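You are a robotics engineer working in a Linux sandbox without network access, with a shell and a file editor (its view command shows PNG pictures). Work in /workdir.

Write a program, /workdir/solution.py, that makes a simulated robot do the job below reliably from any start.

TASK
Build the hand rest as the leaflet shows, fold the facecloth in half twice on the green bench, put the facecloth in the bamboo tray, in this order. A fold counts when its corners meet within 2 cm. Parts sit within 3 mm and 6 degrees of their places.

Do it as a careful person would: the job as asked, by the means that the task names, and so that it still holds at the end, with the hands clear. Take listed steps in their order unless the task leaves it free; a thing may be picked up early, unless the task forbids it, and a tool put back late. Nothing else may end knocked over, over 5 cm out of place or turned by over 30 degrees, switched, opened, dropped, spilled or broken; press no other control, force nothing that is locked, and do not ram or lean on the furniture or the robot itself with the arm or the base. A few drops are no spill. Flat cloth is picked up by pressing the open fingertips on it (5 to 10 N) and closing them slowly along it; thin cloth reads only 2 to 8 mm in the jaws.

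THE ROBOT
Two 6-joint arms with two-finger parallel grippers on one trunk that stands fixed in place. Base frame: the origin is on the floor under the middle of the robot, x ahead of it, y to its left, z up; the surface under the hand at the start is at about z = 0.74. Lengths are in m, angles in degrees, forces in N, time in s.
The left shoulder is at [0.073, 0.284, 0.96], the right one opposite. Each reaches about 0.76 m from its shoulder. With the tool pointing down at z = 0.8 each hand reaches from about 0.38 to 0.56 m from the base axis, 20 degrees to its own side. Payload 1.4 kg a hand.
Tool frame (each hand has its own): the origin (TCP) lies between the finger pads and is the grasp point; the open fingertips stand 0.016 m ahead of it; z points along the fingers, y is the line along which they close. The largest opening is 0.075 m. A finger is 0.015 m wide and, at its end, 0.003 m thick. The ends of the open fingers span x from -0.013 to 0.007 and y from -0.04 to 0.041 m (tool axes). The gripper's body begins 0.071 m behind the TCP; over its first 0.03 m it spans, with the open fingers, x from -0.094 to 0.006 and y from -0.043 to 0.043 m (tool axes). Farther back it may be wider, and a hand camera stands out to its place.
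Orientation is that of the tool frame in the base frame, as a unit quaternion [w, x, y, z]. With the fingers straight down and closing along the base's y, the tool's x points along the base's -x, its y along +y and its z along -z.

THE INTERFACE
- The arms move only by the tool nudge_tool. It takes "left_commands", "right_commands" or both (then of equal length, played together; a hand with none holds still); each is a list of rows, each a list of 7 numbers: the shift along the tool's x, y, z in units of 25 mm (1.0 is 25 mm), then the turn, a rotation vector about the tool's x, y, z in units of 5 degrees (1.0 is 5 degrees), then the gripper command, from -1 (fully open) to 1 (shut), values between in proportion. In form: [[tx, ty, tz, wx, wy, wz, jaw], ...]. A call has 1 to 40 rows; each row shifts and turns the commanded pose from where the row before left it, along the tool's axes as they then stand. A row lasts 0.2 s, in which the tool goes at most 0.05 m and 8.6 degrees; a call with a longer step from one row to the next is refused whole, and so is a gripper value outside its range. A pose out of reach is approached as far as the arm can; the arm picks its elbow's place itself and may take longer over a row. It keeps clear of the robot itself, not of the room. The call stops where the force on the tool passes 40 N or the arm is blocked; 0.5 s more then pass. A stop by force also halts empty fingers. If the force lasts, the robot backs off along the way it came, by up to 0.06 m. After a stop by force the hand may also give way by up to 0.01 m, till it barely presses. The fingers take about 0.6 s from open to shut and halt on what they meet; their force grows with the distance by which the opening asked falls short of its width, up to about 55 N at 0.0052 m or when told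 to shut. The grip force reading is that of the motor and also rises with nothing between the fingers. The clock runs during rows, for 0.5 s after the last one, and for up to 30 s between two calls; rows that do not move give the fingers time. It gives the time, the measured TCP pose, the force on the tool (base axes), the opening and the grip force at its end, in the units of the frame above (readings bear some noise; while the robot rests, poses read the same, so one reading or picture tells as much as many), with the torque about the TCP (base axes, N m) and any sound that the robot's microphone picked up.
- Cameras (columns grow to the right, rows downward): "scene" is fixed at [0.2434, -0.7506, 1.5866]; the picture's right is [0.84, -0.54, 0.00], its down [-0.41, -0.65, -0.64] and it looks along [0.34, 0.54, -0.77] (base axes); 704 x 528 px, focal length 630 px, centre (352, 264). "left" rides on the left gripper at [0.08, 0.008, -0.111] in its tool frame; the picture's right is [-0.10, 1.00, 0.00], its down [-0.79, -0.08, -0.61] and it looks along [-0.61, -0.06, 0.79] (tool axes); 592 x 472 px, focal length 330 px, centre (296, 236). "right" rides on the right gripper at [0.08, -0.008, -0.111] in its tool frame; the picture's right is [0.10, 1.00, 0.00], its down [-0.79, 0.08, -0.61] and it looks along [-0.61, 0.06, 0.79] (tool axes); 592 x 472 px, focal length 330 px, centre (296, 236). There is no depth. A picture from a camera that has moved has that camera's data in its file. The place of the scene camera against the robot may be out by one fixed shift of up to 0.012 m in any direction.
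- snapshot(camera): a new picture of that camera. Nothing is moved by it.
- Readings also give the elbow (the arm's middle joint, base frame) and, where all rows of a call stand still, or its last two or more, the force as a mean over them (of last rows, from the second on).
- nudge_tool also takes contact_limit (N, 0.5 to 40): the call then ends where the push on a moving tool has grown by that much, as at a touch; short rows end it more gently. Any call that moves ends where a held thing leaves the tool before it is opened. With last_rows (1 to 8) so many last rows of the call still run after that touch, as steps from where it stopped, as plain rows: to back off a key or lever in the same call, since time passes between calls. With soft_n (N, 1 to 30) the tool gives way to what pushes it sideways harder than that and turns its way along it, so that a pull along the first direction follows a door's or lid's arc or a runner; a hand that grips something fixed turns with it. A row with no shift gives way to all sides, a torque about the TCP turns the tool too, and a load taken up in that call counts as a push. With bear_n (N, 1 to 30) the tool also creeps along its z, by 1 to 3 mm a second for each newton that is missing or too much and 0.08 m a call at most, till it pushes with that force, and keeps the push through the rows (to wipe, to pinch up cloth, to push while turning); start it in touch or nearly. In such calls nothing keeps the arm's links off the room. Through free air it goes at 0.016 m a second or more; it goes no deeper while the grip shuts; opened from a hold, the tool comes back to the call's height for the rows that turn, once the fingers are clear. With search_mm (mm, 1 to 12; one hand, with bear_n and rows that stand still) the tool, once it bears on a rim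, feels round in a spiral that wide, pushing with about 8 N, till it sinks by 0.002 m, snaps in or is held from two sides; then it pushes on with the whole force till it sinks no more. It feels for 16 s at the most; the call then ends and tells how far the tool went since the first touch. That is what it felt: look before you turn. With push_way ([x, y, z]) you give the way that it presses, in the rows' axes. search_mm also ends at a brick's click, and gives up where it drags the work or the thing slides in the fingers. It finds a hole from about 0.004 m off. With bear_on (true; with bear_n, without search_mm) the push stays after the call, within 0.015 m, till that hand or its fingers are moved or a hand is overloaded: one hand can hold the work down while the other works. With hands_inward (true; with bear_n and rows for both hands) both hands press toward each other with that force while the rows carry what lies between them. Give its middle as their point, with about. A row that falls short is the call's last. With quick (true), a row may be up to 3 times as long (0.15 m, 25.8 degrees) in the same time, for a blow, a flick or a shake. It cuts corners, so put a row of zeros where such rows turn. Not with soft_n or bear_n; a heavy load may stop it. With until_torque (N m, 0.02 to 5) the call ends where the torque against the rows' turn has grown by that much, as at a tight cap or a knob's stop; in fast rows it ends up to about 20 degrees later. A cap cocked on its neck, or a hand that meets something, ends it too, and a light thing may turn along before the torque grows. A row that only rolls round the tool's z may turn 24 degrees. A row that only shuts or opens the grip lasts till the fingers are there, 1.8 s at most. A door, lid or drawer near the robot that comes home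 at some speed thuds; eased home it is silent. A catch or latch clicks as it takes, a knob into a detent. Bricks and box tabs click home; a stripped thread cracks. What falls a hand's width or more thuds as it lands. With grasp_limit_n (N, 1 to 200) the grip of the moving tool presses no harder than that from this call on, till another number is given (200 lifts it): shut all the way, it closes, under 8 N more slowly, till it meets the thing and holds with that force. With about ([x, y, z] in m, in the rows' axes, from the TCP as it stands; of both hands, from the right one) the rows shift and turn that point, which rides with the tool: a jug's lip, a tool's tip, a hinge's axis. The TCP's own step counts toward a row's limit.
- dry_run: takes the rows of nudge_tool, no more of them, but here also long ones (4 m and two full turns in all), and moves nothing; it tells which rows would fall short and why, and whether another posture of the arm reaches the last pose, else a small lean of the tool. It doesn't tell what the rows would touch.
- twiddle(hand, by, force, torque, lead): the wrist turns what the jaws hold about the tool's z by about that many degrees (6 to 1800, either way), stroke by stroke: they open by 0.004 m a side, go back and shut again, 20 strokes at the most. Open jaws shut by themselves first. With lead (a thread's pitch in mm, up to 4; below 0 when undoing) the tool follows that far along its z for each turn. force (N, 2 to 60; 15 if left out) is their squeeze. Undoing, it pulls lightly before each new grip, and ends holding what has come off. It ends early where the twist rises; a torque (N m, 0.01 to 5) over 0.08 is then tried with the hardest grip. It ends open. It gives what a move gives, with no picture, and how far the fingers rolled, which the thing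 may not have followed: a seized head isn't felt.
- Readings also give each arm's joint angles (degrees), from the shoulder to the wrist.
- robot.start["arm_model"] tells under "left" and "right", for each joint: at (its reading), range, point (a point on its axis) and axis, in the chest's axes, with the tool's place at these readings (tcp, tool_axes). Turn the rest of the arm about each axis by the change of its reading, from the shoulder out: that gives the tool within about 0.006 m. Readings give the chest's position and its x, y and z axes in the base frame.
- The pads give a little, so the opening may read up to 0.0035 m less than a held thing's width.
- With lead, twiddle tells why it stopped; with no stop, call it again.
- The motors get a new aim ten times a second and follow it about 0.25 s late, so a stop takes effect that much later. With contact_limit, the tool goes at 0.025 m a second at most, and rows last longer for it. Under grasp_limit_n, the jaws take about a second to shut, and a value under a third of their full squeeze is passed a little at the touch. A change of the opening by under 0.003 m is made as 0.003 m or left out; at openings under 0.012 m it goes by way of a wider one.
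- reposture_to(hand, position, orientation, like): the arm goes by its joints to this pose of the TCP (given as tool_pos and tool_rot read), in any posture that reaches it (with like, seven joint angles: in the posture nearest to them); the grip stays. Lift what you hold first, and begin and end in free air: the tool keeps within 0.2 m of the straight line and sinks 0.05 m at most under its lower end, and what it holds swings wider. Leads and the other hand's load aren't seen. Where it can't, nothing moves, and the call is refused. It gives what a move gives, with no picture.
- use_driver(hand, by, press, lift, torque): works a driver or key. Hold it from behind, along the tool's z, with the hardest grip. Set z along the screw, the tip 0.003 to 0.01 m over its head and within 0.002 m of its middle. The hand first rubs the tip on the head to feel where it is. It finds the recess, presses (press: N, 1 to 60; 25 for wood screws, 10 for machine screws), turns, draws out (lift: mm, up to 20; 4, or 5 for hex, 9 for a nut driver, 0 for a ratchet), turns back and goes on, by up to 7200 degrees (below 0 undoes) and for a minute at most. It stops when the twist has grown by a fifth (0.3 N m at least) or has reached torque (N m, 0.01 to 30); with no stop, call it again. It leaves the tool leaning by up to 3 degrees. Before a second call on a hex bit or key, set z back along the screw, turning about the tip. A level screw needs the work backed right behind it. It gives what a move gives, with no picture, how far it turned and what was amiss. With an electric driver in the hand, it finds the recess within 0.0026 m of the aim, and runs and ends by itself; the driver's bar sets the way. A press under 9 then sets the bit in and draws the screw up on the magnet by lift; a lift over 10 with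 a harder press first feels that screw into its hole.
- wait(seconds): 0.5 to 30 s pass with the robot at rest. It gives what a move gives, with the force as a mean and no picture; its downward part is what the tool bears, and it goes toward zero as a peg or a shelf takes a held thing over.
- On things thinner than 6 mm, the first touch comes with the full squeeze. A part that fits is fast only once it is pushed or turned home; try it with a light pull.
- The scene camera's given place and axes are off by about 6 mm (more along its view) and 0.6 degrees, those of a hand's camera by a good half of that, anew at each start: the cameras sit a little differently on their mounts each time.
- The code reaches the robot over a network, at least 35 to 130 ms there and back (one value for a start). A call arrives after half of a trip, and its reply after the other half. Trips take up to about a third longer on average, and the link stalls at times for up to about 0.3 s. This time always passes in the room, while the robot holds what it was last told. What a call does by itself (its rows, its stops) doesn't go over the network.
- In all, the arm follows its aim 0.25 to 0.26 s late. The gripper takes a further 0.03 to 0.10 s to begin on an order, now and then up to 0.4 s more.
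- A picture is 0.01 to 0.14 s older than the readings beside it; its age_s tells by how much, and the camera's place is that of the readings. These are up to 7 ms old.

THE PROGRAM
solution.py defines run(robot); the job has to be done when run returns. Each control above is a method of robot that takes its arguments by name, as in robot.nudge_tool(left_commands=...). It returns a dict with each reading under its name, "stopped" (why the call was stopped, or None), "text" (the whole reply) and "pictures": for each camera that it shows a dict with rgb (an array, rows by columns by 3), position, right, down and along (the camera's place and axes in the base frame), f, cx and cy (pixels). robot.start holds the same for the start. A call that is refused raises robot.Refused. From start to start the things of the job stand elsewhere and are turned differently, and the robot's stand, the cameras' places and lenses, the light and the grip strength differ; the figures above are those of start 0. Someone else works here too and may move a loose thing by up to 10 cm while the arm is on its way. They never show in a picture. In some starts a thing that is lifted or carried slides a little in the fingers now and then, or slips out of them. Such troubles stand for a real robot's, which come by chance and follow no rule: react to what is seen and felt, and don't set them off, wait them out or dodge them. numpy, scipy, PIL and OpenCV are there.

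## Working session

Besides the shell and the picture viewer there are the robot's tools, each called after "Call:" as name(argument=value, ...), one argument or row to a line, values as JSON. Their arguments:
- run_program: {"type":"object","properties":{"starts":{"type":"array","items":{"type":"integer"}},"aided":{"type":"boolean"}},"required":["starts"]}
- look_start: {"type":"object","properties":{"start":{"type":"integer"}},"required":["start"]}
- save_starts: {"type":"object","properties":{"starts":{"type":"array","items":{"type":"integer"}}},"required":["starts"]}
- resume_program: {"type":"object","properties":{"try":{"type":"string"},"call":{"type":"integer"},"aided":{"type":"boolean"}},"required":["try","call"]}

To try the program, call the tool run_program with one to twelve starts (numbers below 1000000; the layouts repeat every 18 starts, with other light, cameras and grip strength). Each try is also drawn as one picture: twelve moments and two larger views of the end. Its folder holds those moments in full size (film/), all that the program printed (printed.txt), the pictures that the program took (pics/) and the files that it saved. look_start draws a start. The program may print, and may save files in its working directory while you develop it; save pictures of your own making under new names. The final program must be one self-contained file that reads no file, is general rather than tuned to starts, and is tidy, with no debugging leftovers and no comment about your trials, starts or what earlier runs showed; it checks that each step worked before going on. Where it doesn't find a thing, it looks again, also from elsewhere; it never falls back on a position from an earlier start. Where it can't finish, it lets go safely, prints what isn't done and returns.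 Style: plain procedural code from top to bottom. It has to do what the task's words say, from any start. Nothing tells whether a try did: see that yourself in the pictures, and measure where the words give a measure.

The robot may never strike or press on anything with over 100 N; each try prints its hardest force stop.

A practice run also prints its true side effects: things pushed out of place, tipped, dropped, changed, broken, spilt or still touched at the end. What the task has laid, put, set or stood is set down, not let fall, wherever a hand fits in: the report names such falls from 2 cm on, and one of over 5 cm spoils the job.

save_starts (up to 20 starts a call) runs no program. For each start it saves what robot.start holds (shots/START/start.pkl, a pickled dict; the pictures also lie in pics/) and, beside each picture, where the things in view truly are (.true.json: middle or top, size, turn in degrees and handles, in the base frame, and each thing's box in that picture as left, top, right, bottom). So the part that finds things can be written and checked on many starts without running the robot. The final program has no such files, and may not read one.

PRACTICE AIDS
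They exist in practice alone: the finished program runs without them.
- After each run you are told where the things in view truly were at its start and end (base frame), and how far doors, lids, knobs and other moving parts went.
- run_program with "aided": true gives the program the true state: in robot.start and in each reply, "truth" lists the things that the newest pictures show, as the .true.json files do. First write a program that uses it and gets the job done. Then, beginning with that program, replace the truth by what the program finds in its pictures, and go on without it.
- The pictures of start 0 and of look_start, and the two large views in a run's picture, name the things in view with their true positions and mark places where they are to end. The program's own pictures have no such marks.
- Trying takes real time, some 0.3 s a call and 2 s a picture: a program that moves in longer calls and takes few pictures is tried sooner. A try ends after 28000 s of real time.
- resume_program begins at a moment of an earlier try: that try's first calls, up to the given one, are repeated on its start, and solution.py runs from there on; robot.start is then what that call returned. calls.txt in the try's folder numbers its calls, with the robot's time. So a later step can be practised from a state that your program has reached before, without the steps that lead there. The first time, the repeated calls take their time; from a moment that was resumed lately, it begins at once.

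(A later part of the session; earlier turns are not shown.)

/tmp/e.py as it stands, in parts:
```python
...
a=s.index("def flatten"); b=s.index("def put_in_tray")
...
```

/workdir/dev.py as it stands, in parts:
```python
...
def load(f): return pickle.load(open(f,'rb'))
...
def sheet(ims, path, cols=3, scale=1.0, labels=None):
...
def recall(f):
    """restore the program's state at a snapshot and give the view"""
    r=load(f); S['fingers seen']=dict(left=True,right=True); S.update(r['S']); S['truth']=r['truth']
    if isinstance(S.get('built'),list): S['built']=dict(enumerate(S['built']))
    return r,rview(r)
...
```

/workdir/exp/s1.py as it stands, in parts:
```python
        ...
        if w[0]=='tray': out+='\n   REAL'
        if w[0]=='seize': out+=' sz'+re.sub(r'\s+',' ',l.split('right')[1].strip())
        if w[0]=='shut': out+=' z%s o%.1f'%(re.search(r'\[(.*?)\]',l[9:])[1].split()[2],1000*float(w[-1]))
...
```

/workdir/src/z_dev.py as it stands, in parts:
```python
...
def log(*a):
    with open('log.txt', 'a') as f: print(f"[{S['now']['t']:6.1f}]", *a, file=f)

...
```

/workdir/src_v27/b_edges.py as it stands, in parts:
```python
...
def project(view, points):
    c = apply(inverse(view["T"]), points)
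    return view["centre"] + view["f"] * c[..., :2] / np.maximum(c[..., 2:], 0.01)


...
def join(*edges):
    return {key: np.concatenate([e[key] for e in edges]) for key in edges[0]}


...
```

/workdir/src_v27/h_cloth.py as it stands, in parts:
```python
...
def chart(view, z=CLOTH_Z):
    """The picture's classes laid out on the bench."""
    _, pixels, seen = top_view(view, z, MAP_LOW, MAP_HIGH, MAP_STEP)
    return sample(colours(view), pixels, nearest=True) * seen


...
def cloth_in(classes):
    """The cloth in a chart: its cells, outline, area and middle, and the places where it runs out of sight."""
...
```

```bash
cd /workdir; sed -i "s/l.split('right')\[1\]/l.split('seize')[1].replace('right','').replace('left','L')/" exp/s1.py; python exp/s1.py 042 | cut -c1-200; python exp/m8.py 042 | cut -c1-200; grep -h CWD runs/042_*/log.txt | head -2
```

```text
168 all 17 
   V0.018/16 sz41 40 z11.7 o9.0 U18 r:[63, 84, 87, 101] h:37 l:11 t:24
   V0.018/16 sz31 30 z10.8 o12.9 U18 r:[47, 67, 77, 79] h:32 l:26 t:31
169 all 14 
   V0.018/16 sz26 25 z8.6 o8.0 U7 r:[62, 65, 73, 90] h:30 l:16 t:20
   V0.018/16 sz26 25 z1.2 o9.0 U12 r:[59, 62, 65, 97] h:38 l:22 t:28
170 all 24 
   V0.018/16 sz36 35 z6.2 o9.0 U18 r:[60, 76, 86, 95] h:38 l:22 t:20
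   V0.018/16 sz41 40 z11.7 o11.0 U18 r:[65, 90, 95, 109] h:45 l:27 t:32
   V0.018/21 sz31 30 z8. o10.7 U18 r:[52, 56, 83, 105] h:56 l:39 t:34
   V0.018/21 sz26 25 z7.3 o8.7 U18 r:[8, 55, 82, 99] t:30
176 all 19 
   V0.018/16 sz21 20 z8.3 o8.1 U16 r:[62, 64, 72, 86] h:29 l:24 t:27
   V0.018/16 sz20 20 z-0.4 o8.9 U8 r:[56, 58, 72, 76] h:28 l:23 t:37
   V0.018/21 sz159 35 t:37
   V0.018/21 sz156 25 t:37
   V0.0/23 sz163 35 t:37
   V0.0/23 sz148 35 t:37
   V0.018/16 sz110 25 z4.9 o6.7 U9 r:[1, 55, 77, 83] t:29
178 all 19 
   V0.018/16 sz21 20 z3.6 o8.9 U15 r:[62, 70, 71, 105] h:42 l:18 t:26
   V0.018/16 sz21 20 z0. o12.6 U13 r:[0, 74, 77, 108] t:39
   V0.018/21 sz21 20 z-3.2 o11.8 U13 r:[0, 76, 88, 106] t:44
   V0.018/21 sz21 20 z-3.3 o9.6 U15 r:[0, 72, 76, 105] t:44
186 all 23 
   V0.018/21 sz41 40 z-0. o12.7 U18 r:[50, 54, 66, 88] h:39 l:13 t:18
   V0.018/21 sz48 40 z4.5 o10.1 U18 r:[61, 74, 93, 99] h:39 l:25 t:30
   V0.0/23 sz424 40 t:30
   V0.0/23 sz407 40 t:30
193 all 19 
   V0.018/21 sz11 10 z-1. o8.8 U0 r:[50, 57, 73, 85] h:34 l:18 t:27
   V0.018/21 sz11 10 z-6.9 o7.8 U0 r:[47, 58, 83, 99] h:49 l:24 t:30
   V0.0/23 sz26 25 z0.1 o6.2 t:31
194 all 18 
   V0.018/21 sz11 10 z-2.3 o8.8 U0 r:[56, 59, 66, 82] h:26 l:27 t:21
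   V0.018/21 sz16 15 z4.1 o9.1 U18 r:[79, 81, 87, 106] h:35 l:35 t:35
   V0.0/23 sz96 25 z6.8 o5.9 t:43
   V0.0/23 sz113 25 z5.7 o6.6 U18 r:[0, 52, 67, 85] t:40
   V0.018/16 sz69 25 z3.3 o10.5 U18 r:[67, 78, 86, 109] h:46 l:37 t:46
196 all 22 
   V0.018/21 sz16 15 z-3.2 o8.8 U0 r:[55, 63, 75, 81] h:32 l:32 t:30
   V0.018/21 sz21 20 z1.3 o8.8 U16 r:[53, 62, 66, 97] h:42 l:21 t:23
   V0.0/23 sz30 30 z1.2 o8.4 U18 r:[60, 64, 76, 76] h:23 l:20 t:21
   V0.0/23 sz2 0 z-1.8 o4.2 t:44
   V0.018/16 sz2 0 z0.2 o8.0 U0 r:[0, 4, 10, 17] t:66
163 43@37 p:68 p:74 H:62 H:84 H*:100 F1:53[11,12]@538 F2:27[23,26]@607
168 48@33 p:59 p:69 p:68 H:70 H:86 H:99 F1:53[17,18]@399 F2:28[22,29]@471
169 50@38 p:52 p:60 p:61 s:57 s:73 p:83 p:95 H:100 F1:52[19,23]@389 F2:27[17,22]@490
170 47@38 p:62 p:70 p:71 H:69 H:98 F1:52[15,17]@339 F2:28[26,27]@420
175 48@39 p:56 p:65 H:62 p:61 s:62 s:69 p:70 s:71 H:71 H:100 F1:52[11,29]@554 X the folds did 
176 48@34 p:57 p:63 H:99 F1:53[17,22]@245 F2:28[18,19]@311
178 48@37 p:71 p:77 H:77 H:99 F1:52[11,15]@328 F2:28[16,22]@392
186 48@39 p:66 p:78 H:77 H:94 H:100 F1:53[11,17]@369 F2:28[26,27]@440
188 47@29 p:62 p:69 H:76 H:100 F1:51[17,23]@316 R2(!39.8)(4.1)(!74.9)(!74.9):62@391 p:61 H:82 X the facecloth 
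193 48@31 p:57 p:69 p:79 H:82 H:100 F1:53[14,15]@389 F2:28[13,19]@452
194 48@29 p:63 H:81 H:99 F1:52[16,16]@264 F2:28[15,20]@330
196 48@28 p:66 p:71 p:70 H:84 H:100 F1:51[16,17]@307 F2:27[24,25]@368
[  23.8] CWD /workdir/runs/042_start163 9
[  26.4] CWD /workdir/runs/042_start168 9
```

```bash
cd /workdir; for s in 168 163 170; do awk '/VARIANT/{n++} n==1' runs/042_start$s/log.txt | grep -v "stow\|survey" | sed 's/open 0.* top//; s/sides.*//' | cut -c10-130 | head -24; done
```

```text
VARIANT 0.018 16
  hold [-14.] 0 [1.8] 2
  seize right 41 40
  touched right [2.1 2.7 4.9] 2.4
   stage 55 [-1.1 -1.2 -2.4] [-4.4, -4.8, 7.6] 0.055 14.5
   stage 48 [-0.2 -1.8 -3.8] [-2.2, -4.5, 7.1] 0.048 14.2
TRUTH stage  0.774 [[550, 108, 743], [545, 110, 774], [558, 114, 759], [563, 104, 745]] 
   stage 41 [ 2.7  7.2 -3.4] [-3.7, -4.6, 6.1] 0.0394 16.1
   stage 34 [ 3.4  6.5 -3.6] [1.7, -0.2, 4.9] 0.0324 17.0
TRUTH stage  0.785 [[550, 116, 743], [547, 128, 785], [560, 125, 767], [562, 117, 760]] 
   stage 27 [ 2.4  3.9 -4. ] [2.1, 1.0, 4.8] 0.0273 18.1
  cut short: stopped in row 2 (right hand): the held thing left the tool; the commanded pose is now the
   stage 20 [9.9 8.3 7.6] [-0.1, -0.3, 0.3] 0.0183 20.3
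TRUTH stage  0.801 [[551, 136, 761], [551, 144, 801], [565, 138, 786], [560, 131, 781]] 
   stage 13 [ 0.8 -1.6  2.5] [2.6, 1.8, 0.7] 0.0121 20.0
  shut right [-1.6 24.1 11.7] [1.7, 0.1, 1.3] 0.009
TRUTH pinched  0.797 [[541, 132, 758], [545, 134, 797], [551, 134, 783], [550, 130, 780]] 
  UNDER 333333333333333333 0.0086
TRUTH raised  0.844 [[533, 145, 806], [538, 149, 844], [544, 149, 830], [543, 144, 827]] 
  lifted 0.0086 False
TRUTH hang  0.971 [[389, 219, 934], [393, 221, 971], [400, 221, 958], [399, 217, 954]] 
  laid 0.0086 [-8.   2.   2.2]
TRUTH laid  0.797 [[523, 133, 757], [528, 135, 796], [534, 135, 782], [534, 130, 778]] 
TRUTH opened  0.78 [[531, 116, 743], [532, 104, 780], [542, 111, 761], [542, 108, 748]] 
VARIANT 0.018 16
  hold [-21.5] 1 [-6.] 2
  seize right 36 35
  touched right [0.5 3.  5.4] 2.6
   stage 55 [-1.  -1.5 -1.8] [-3.8, -4.6, 6.5] 0.0548 15.2
   stage 48 [ 0.5 -1.3 -3.3] [-1.6, -2.6, 5.6] 0.0481 15.0
TRUTH stage  0.769 [[565, 109, 753], [564, 111, 759], [543, 102, 765], [558, 103, 743]] 
   stage 41 [ 2.4  2.9 -4.7] [-2.0, -2.8, 6.7] 0.0403 16.0
   stage 34 [ 3.1  4.3 -4.9] [-2.2, -4.2, 5.6] 0.0331 16.4
TRUTH stage  0.783 [[561, 115, 747], [561, 114, 761], [539, 121, 783], [555, 115, 743]] 
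   stage 27 [ 3.7  5.1 -5.3] [-2.4, -3.4, 6.2] 0.0261 17.2
   stage 20 [ 3.7  4.7 -4.8] [2.4, -0.3, 5.4] 0.0191 18.2
TRUTH stage  0.789 [[555, 128, 765], [550, 128, 776], [530, 134, 789], [550, 128, 752]] 
   stage 13 [ 2.8  2.1 -4.7] [2.2, 1.2, 4.9] 0.0133 18.7
  shut right [-2.4 28.3  6.2] [0.8, -0.3, 7.0] 0.009
TRUTH pinched  0.795 [[552, 138, 775], [549, 139, 785], [531, 135, 795], [547, 133, 759]] 
  UNDER 333333333333333333 0.0084
TRUTH raised  0.838 [[547, 148, 819], [544, 148, 829], [525, 144, 838], [542, 143, 803]] 
  lifted 0.0084 False
TRUTH hang  0.982 [[399, 208, 963], [396, 208, 973], [377, 205, 982], [393, 201, 947]] 
  laid 0.0084 [-1.3  5.1  7.8]
TRUTH laid  0.799 [[545, 128, 779], [542, 129, 789], [523, 125, 799], [539, 125, 756]] 
TRUTH opened  0.779 [[547, 102, 761], [549, 102, 768], [534, 97, 779], [533, 97, 746]] 
TRUTH tried  0.777 [[551, 103, 759], [554, 102, 766], [536, 92, 777], [535, 99, 747]] 
```

```bash
cd /workdir; cat > exp/s3.py <<'E'
# per-layer offsets through the bench trials
import re,glob,sys,numpy as np
for d in sorted(sum([glob.glob(f'/workdir/runs/{r}_start*') for r in sys.argv[1].split(',')],[])):
    on=0
    for l in open(d+'/log.txt'):
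        w=l[9:].split()
        if not w: continue
        if w[0]=='tray' and on: break
        if w[0]=='TRUTH' and w[1] in('folded','pinched','raised','laid','opened','tried'):
            E=np.array(eval(re.search(r'\[\[.*?\]\]',l)[0]),float)
            if w[1]=='folded':
                F=E; b=E[:,2].argmin()
                # layer order: bottom, its fold-1 mate, the one across, top
                order=np.argsort(E[:,2])
                if abs(order[0]-order[2])!=2: order=order[[0,1,3,2]]
            if on and on<=int(sys.argv[2]) and w[1] in ('pinched','laid','tried') and np.ptp(E[:,:2],axis=0).max()<60:
                s=np.linalg.norm((E-np.roll(E,1,0))[:,:2],axis=1).max()
                E=E[order]; print('    %-9s'%w[1][:6],' '.join('(%3d %3d %3d)'%tuple(e) for e in E-[*E[0,:2],740]),'sides %d'%s if w[1]=='tried' else '')
        if w[0]=='VARIANT':
            if not on: E=F[order]; print(d[-3:],'%-9s'%'start',' '.join('(%3d %3d %3d)'%tuple(e) for e in E-[*E[0,:2],740]),'sides %d'%np.linalg.norm((F-np.roll(F,1,0))[:,:2],axis=1).max(),w[1:])
            on+=1
E
python exp/s3.py 042 1
```

```text
168 start     (  0   0   3) ( 13  -3   3) (  9   7  16) ( -4  -1  32) sides 15 ['0.018', '16']
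    pinche    (  0   0  18) (  9  -2  40) ( 10   2  43) (  4   2  57) 
    laid      (  0   0  17) ( 11  -3  38) ( 11   2  42) (  5   2  56) 
    tried     (  0   0   3) ( 12  -6   4) ( 11  -6  15) ( -2 -24  27) sides 24
169 start     (  0   0   3) ( 13   6   9) ( 10  -2  12) (  2   8  23) sides 14 ['0.018', '16']
    pinche    (  0   0  22) ( 16  -7  25) (  6 -11  33) ( 11   1  50) 
    laid      (  0   0  23) ( 16  -3  25) (  6 -10  35) ( 12   3  52) 
    tried     (  0   0   3) ( 13   8   8) ( 10 -10   3) (  8 -12  20) sides 18
170 start     (  0   0   3) (  6   6   9) (  6   7  15) (-16  -4  24) sides 24 ['0.018', '16']
    pinche    (  0   0  19) (  5   5  35) (  2   6  45) (-16   2  55) 
    laid      (  0   0  16) (  6   3  39) (  3   4  49) (-16   0  59) 
    tried     (  0   0   7) ( 16   4  19) ( 19   3  26) (  1  -7  37) sides 20
176 start     (  0   0   3) ( 14   4   9) ( 13   0  14) ( -5  -1  20) sides 18 ['0.018', '16']
    pinche    (  0   0  18) ( 17   4  24) ( 22  10  29) (  7   1  43) 
    laid      (  0   0  19) ( 15   5  24) ( 21  12  31) (  7   0  45) 
    tried     (  0   0   3) ( 11   8   8) ( 17   7  14) (  0 -15  15) sides 27
178 start     (  0   0   3) (  5   4   9) (  1  -2  23) (-14   0  20) sides 15 ['0.018', '16']
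    pinche    (  0   0  18) ( 11  14  24) (  9   2  25) ( -7   6  60) 
    laid      (  0   0  19) ( 11  12  31) (  9   0  33) ( -7   6  67) 
    tried     (  0   0   3) ( 12 -10   8) ( 13 -22  11) ( -2 -26  18) sides 26
186 start     (  0   0   3) (  8   3   8) ( 14   6  14) ( -9   1  27) sides 23 ['0.018', '21']
    pinche    (  0   0   8) ( 12  -1  10) ( 20  -5  22) (  1   0  46) 
    laid      (  0   0  16) ( 10  -7  21) ( 13   4  26) (  1   3  58) 
    tried     (  0   0  12) (  9  11  10) ( 15  10  21) (  0   9  47) sides 15
193 start     (  0   0   4) ( 10   2  10) (  4  -2  18) ( -9  -1  21) sides 13 ['0.018', '21']
    pinche    (  0   0  14) (  9  -1  21) (  4   3  37) ( -7   4  50) 
    laid      (  0   0  12) (  8  -4  25) (  0   1  44) (-10   2  56) 
    tried     (  0   0   3) ( 10   2  11) (  3 -13  16) ( -5 -21  18) sides 21
194 start     (  0   0   3) ( 10   0  14) (  6   6  16) ( -8   4  21) sides 14 ['0.018', '21']
    pinche    (  0   0  18) ( 17   1  22) ( 19   1  29) (  5   3  45) 
    laid      (  0   0  27) ( 25  12  32) ( 25  12  40) ( 11  14  55) 
    tried     (  0   0   3) ( 16  10   5) ( 16  11  11) (  0  -3  28) sides 21
196 start     (  0   0   3) ( 11   2   8) ( 20   3  15) ( -2   8  26) sides 22 ['0.018', '21']
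    pinche    (  0   0  11) ( 14  -5  19) ( 22   0  36) ( -9  -3  31) 
    laid      (  0   0  20) ( 13  -5  28) ( 22   3  44) (-10  -2  40) 
    tried     (  0   0   3) ( 10   9   8) ( 20   5  14) ( -7  -9  18) sides 30
```

```bash
cd /workdir; cat > exp/s8.py <<'E'
exec(open('/workdir/dev.py').read())
ims=[];lab=[]
run=sys.argv[1]
for s in sys.argv[2:]:
    d=f'/workdir/runs/{run}_start{s}'
    t0=[float(l[1:7]) for l in open(d+'/log.txt') if 'VARIANT' in l][0]
    fs=[f for f in sorted(glob.glob(d+'/snap_*'))[-70:] if load(f)['now']['t']>t0]
    for tag in ('right_pinched','scene_hang','right_held','right_survey'):
        f=[f for f in fs if f.endswith(tag+'.pkl')]
        if not f: continue
        r=load(f[0]); im=r['pic']['rgb']
        if 'scene' in tag or 'survey' in tag:
            b=[q for q in r['truth'] if q['name']=='facecloth'][0]['box'] if 'scene' in tag else None
            if b is None:
                _,v=recall(f[0]); u=project(v,cloth_in(chart(v))['middle'][None])[0]; cx,cy=u; R=80
            else: cx,cy=(b[0]+b[2])/2,(b[1]+b[3])/2; R=90
            M=np.array([[180/R,0,180-cx*180/R],[0,180/R,180-cy*180/R]]); im=cv2.warpAffine(im,M,(360,360),flags=cv2.INTER_CUBIC)
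        else: im=cv2.resize(im[::-1,::-1][40:440,96:496],(360,360))
        ims.append(im); lab.append(s+' '+tag)
sheet(ims,'pics/a.png',4,1.0,lab)
E
rm -f pics/a.png; python exp/s8.py 042 168 176 193 194
```

```text
Traceback (most recent call last):
  File "/workdir/exp/s8.py", line 13, in <module>
    b=[q for q in r['truth'] if q['name']=='facecloth'][0]['box'] if 'scene' in tag else None
      ~~~~~~~~~~~~~~~~~~~~~~~~~~~~~~~~~~~~~~~~~~~~~~~~~~~~^^^^^^^
KeyError: 'box'
```

View /workdir/pics/a.png

```text
The path /workdir/pics/a.png does not exist. Please provide a valid path.
```

```bash
cd /workdir && wc -l src/*.py && cat build.sh && cat src/j_stow.py && cat src/k_job.py
```

```text
   253 src/a_base.py
   217 src/b_edges.py
    51 src/c_things.py
   124 src/d_calib.py
   177 src/e_find.py
   145 src/f_reach.py
   336 src/g_build.py
   155 src/h_cloth.py
   588 src/i_handle.py
   225 src/i_then_fold.py
   113 src/j_stow.py
   136 src/k_job.py
   112 src/z_dev.py
  2632 total
#!/bin/bash
# usage: build.sh exp/file.py  -> solution.py = library + dev helpers + experiment
cd /workdir
cat src/[a-y]_*.py src/z_dev.py "$1" > solution.py && python3 -c "import ast;ast.parse(open('solution.py').read())"
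python3 exp/undefined.py solution.py


# ---------------------------------------------------------------- the folded cloth into the tray

# The packet is held at its open side, this far from its far edge. Its path: how far before the end and how high the hold is.
HOLD = 0.036
STOW_PATH = ((0.17, 0.21), (0.17, 0.175), (0.15, 0.145), (0.115, 0.113), (0.075, 0.077), (0.032, 0.04), (0, 0.014))


def well():
    return tray() @ frame(np.eye(3), [*WELL_MIDDLE, WELL_FLOOR])


def plan_hold(hand, corners, hold=None):
    """Cost and pose of the pinch at the packet's open side, and the tool's pitch in it."""
    ahead, left = axes_of(corners)
    cost, T = plan_pinch(hand, corners[1] - HOLD * ahead if hold is None else hold, left, 0, 0, ALL_LAYERS, toward=ahead)
    return cost, T, np.degrees(np.arcsin(T[:3, 2] @ ahead))


def stops_for(G, pitch, roll):
    """The way on and the stops that lay the hanging packet at G."""
    onward = G[:3, :3] @ unit([0.16 - HOLD, -0.11, 0])
    return onward, [(apply(G, [0.078 - HOLD, -0.049 + ALL_LAYERS["deeper"], z]) - s * onward, heading_of(G[:3, 0]), pitch, roll) for s, z in STOW_PATH]


def plan_stow(hand, pitch):
    """The best of the four ways for the packet to lie in the well, with the tool standing to it much as it did in the pinch:
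    cost, the way on and the stops."""
    plans = []
    for quarter in range(0, 360, 90):
        G = well() @ frame(turn(UP, quarter), 0)
        for attitude in ((share * pitch, roll) for share in (1, 0.5, 0) for roll in (15, 0, -15)):
            onward, stops = stops_for(G, *attitude)
            poses = [leaning(hand, *stop) for stop in stops[1::2] + stops[-1:]]
            flaps = np.array([p + s * G[:3, 0] - 0.09 * UP for p, *_ in stops[:4] for s in (-0.1, -0.05, 0.05, 0.1)])
            cost = np.degrees(np.linalg.norm(offset(poses[-1], down_pose(stops[-1][0], stops[-1][1], pitch, 15))[3:]))
            cost += 1500 * max(0, 0.015 - gap_to(flaps, *rest_box())) + 15 * max(0, 5 - min(slack(hand, T) for T in poses))
            cost += 3 * max(0, *[abs(wrap(heading - heading_of(p - S["arm"][hand]["base"]))) - 105 for p, heading, *_ in stops])
            poses.append(shifted(poses[-1], -0.02 * G[:3, 1]))
            cost += 3000 * max(0, 0.018 - min(gap_to(apply(T, gripper_points(0.04)), *rest_box()) for T in poses))
            plans.append((cost, onward, stops))
    log('  stow', hand, [round(min(p[0] for p in plans[k:k + 9])) for k in (0, 9, 18, 27)], np.round(min(plans, key=lambda plan: plan[0])[2][0][1:]), round(pitch))  #dev
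    return min(plans, key=lambda plan: plan[0])


def find_hold(view, F):
    """Where the picture shows the place on the packet's open side at which it is to be held; F: a frame at its far right corner.
    The far edge is seen by its upper layers."""
    low, high = cloth_in(chart(view)), cloth_in(chart(view, CLOTH_Z + 3 * LAYER))
    side, far = low and border(low, F, -90, -0.075, -0.02), high and border(high, F, 0, 0.02, 0.08)
    log('  hold', side and mm(side[:1]), side and round(side[1]), far and mm(far[:1]), far and round(far[1]))  #dev
    if not side:
        return None
    at = (far[0] - 0.04 * np.tan(np.radians(far[1])) if far else 0) - HOLD
    return apply(F, [at, at * np.tan(np.radians(side[1])) - side[0], 0])


def take_packet(hand, corners):
    """Pinch all layers at the packet's open side and lift it a little; gives the tool's pitch, or None if a layer stays behind."""
    ahead, left = axes_of(corners)
    hold = find_hold(hover(hand, plan_hold(hand, corners)[1]), frame(turn(UP, heading_of(ahead)), corners[1]))
    cost, T, pitch = plan_hold(hand, corners, hold)
    log('  seize', hand, round(min(cost, 999)), round(pitch))  #dev
    if hold is None or cost > 130:
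        return None
    held = pinch(hand, T, left, ALL_LAYERS)
    cshow('pinched'); snap(hand, 'pinched')  #dev
    low, edge = S["aim"][hand], hold + np.outer(np.linspace(-0.015, 0.02, 9), ahead)
    if held:
        carry({hand: [(tips(here(hand)) + 0.015 * left + 0.055 * UP, heading_of(ahead), pitch, 15)]}, 0.06)
        under_it = sample(chart(look(hand)), cells(np.vstack([edge + 0.01 * left, edge + 0.02 * left])), nearest=True)
        log('  UNDER', ''.join(map(str, under_it)), opening(hand)); c = cshow('raised')  #dev
        if c and S.get('bench trial'): under_it = np.array([PINK * (min(p[2] for p in c['own_corners']) < 0.755)])  #dev
        if opening(hand) > ALL_LAYERS["least"] and (under_it == PINK).mean() < 0.3:
            return pitch
        move(hand, low, speed=0.06)
    let_go([hand], -left, 0.0)
    return None


def stow(cloth):
    """Lift the packet, take it over and lay it out in the well; gives where it then lies."""
    corners = box_of(cloth)
    (ahead, left), hand = axes_of(corners), min(HANDS, key=lambda hand: stowing_cost(corners, [hand]))
    park(other(hand))
    pitch = take_packet(hand, corners)
    if pitch is None:
        return cloth["middle"]
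    _, onward, stops = plan_stow(hand, pitch)
    if S.get('bench trial'): onward, stops = stops_for(frame(turn(UP, heading_of(ahead)), corners.mean(0) - 0.005 * ahead), pitch, 15)  #dev
    start, (end, heading, *attitude), base = tips(here(hand)), stops[0], S["arm"][hand]["base"]
    top = (start + 0.04 * (left - ahead)) * [1, 1, 0] + (BENCH_Z + 0.22) * UP
    top = top - max(0, np.linalg.norm((top - base)[:2]) - 0.5) * unit((top - base) * [1, 1, 0])
    over_rest = beyond(np.linspace(top, end, 20), *rest_box()).min() < 0.07
    first, last = [wrap(heading_of(ahead) - heading_of(top - base)), pitch, 15], [wrap(heading - heading_of(end - base)), *attitude]
    path = [(start + (top - start) * s, heading_of(ahead), pitch, 15) for s in (0.33, 0.67, 1.0)]
    for p, (swing, *lean) in zip(np.linspace(top, end, 7), np.linspace(first, last, 7)):
        p[2] = BENCH_Z + 0.3 if over_rest else p[2]
        path.append((p, heading_of(p - base) + swing, *lean))
    carry({hand: path}, 0.1)
    log('  lifted', opening(hand), over_rest); cshow('hang')  #dev
    carry({hand: stops}, 0.07)
    log('  laid', opening(hand), mm(tips(here(hand)) - stops[-1][0])); cshow('laid'); snap(hand, 'held')  #dev
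    let_go([hand], onward, 0.0)
    if S.get('bench trial'): return corners.mean(0)  #dev
    return well()[:3, 3]


def stowing_cost(corners, hands=HANDS):
    """How awkward it is for the better of these hands to take the packet to the well."""
    holds = {hand: plan_hold(hand, corners) for hand in hands}
    return min(cost + plan_stow(hand, pitch)[0] + 15 * (hand == "left") for hand, (cost, _, pitch) in holds.items())


# ---------------------------------------------------------------- the job

# For the strip and the packet: the bounds of its length along the open side, of its width at the far end,
# and of the notches that a corner out of place leaves at the near and the far end of the open side.
BOUNDS = {1: np.array([[0.3, 0.316], [0.141, 0.153], [0, 0.016], [0, 0.0145]]),
          2: np.array([[0.151, 0.166], [0.146, 0.165], [0, 0.013], [0, 0.02]])}


def outline_error(cloth, folds):
    """By how much the outline departs from that of a cloth whose corners meet."""
    corners = box_of(cloth)
    x, y, _ = apply(inverse(frame(turn(UP, heading_of(axes_of(corners)[0])), corners[0])), cloth["outline"]).T

    def span(along, across, first):
        slices = [along[np.abs(across - at) < 0.002] for at in first + np.arange(0, 0.031, 0.0025)]
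        return np.mean([np.ptp(part) if len(part) else 0.0 for part in slices])
    sizes = np.array([span(x, y, 0.018), span(y, x, x.max() - 0.055), *np.linalg.norm(cloth["outline"] - corners[:2, None], axis=2).min(1)])
    low, high = BOUNDS[folds].T
    log('FIT', folds, mm(sizes[:3]), mm(sizes[3:]), mm([x.max(), y.max()]))  #dev
    return max(*(low - sizes), *(sizes - high), x.max() - high[0] - 0.005, y.max() - high[1] - 0.006)


def in_well(cloth):
    return beyond(cloth["outline"], well(), WELL_SIZE).max() < 0.012


def flatten(cloth):
    """Spread the cloth till it is ready to be folded: draw its corners out while that helps, then hang it and lay it out.
    One that will not spread is shaken out by a corner."""
    pulls, before = 0, 0.0
    for step in range(1, 31):
        cshow('state')  #dev
        corners = in_order(four_corners(cloth))
        flat, handy, growing = is_flat(cloth, corners), plan_pair(corners)[0] < 80, cloth["area"] > 1.03 * before
        before, pulls = cloth["area"], pulls + 1 + (not growing)
        if S['now']['t'] > S.get('until', 1e9) + 100: break  #dev
        if flat and handy:
            return cloth
        if step > 2 and squares()[1].min() > 700:
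            raise Unfinished("the bench has no free place that both hands reach")
        if step % 11 == 0 and cloth["area"] < 0.8 * SIDE ** 2:
            where, pulls, before = shake_out(HANDS[step % 2], cloth), 0, 0.0
        elif handy and np.linalg.norm(corners[0] - corners[3]) > np.clip(0.28 - 0.02 * pulls, 0.12, 0.21):
            where, pulls, before = hang_and_lay(corners), 0, 0.0
        elif growing and cloth["area"] < 0.9 * SIDE ** 2:
            where = stretch(cloth, corners)
        else:
            where = present(cloth, corners)
        cloth = survey(where)
    raise Unfinished("the facecloth would not lie flat")


def unfold(cloth):
    """Open a cloth that lies as a packet or as a strip."""
    for _ in range(3):
        if cloth["area"] < 0.42 * SIDE ** 2:
            cloth = survey(reopen(fetch(cloth, peeling_cost, 90), 4))
        elif outline_error(cloth, 1) < 0.03:
            cloth = survey(reopen(cloth, 2))
        else:
            break
        cshow('undone')  #dev
    return cloth


def fold_twice(cloth):
    """Fold the cloth and check each fold; one whose corners do not meet is opened and made anew."""
    for attempt in range(7):
        leeway = 0.001 * attempt
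        if S['now']['t'] > S.get('until', 1e9): break  #dev
        cloth = survey(first_fold(flatten(unfold(cloth) if attempt else cloth)))
        cshow('folded')  #dev
        for _ in range(3):
            if outline_error(cloth, 1) < leeway:
                cloth = survey(second_fold(cloth))
                cshow('folded')  #dev
        if S.get('trials') and outline_error(cloth, 2) < 0.012: return cloth  #dev
        if outline_error(cloth, 2) < leeway:
            return cloth
    raise Unfinished("the folds did not come out right")


def put_in_tray(hand, cloth):
    for _ in range(4):
        park(other(hand))
        overview(hand)
        cloth = survey(stow(fetch(cloth, stowing_cost, 160)))
        cshow('stowed'); log('OUT', mm([beyond(cloth["outline"], well(), WELL_SIZE).max()]))  #dev
        if outline_error(cloth, 2) > 0.03:
            raise Unfinished("the facecloth fell open")
        if in_well(cloth):
            return
    raise Unfinished("the facecloth does not lie in the well")


def clear_hands():
    """Set down whatever is held and take both hands out of the way."""
    set_down([hand for hand in HANDS if S["jaw"][hand] == 0 and 0.001 < opening(hand) < 0.015])
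    for hand in HANDS:
        if S["jaw"][hand] == 0 and opening(hand) > 0.015:
            move(hand, shifted(S["aim"][hand], (BENCH_Z - tips(here(hand))[2]) * UP), speed=0.025, contact_limit=6)
            set_jaws(hand, min(opening(hand) + 0.014, MAX_OPENING), 3)
            rise(hand, 0.06)
        park(hand)


def run(robot):
    begin(robot)
    dev_begin(robot)  #dev
    start_filter(robot.start)
    S.update(loose=[], glimpsed=[], mistaken=[], built={}, bamboo={}, bench=0, cloth=None)
    dev_group()  #dev
    to_do = ["build the hand rest", "fold the facecloth twice", "put the facecloth in the tray"]
    try:
        view = find_tray(robot.start)
        hand = view["hand"]
        note_parts(view)
        note_bench(chart(view))
        build_hand_rest(hand)
        to_do.pop(0)
        park(hand)
        meet_tray(other(hand))
        cloth = fold_twice(survey())
        to_do.pop(0)
        put_in_tray(hand, cloth)
        to_do.pop(0)
        log('RECHECK'); park(other(hand)); inspect(hand, [3, 4]); log('STANDS', sorted(S['built']))  #dev
    except (Unfinished, robot.Refused) as reason:
        print("Not done: %s (%s)." % (", ".join(to_do), reason))
        log('FAILED', reason)  #dev
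    except Exception:  #dev
        import traceback; log('FAILED', traceback.format_exc()[-700:])  #dev
    clear_hands()
    cshow('end')  #dev
```

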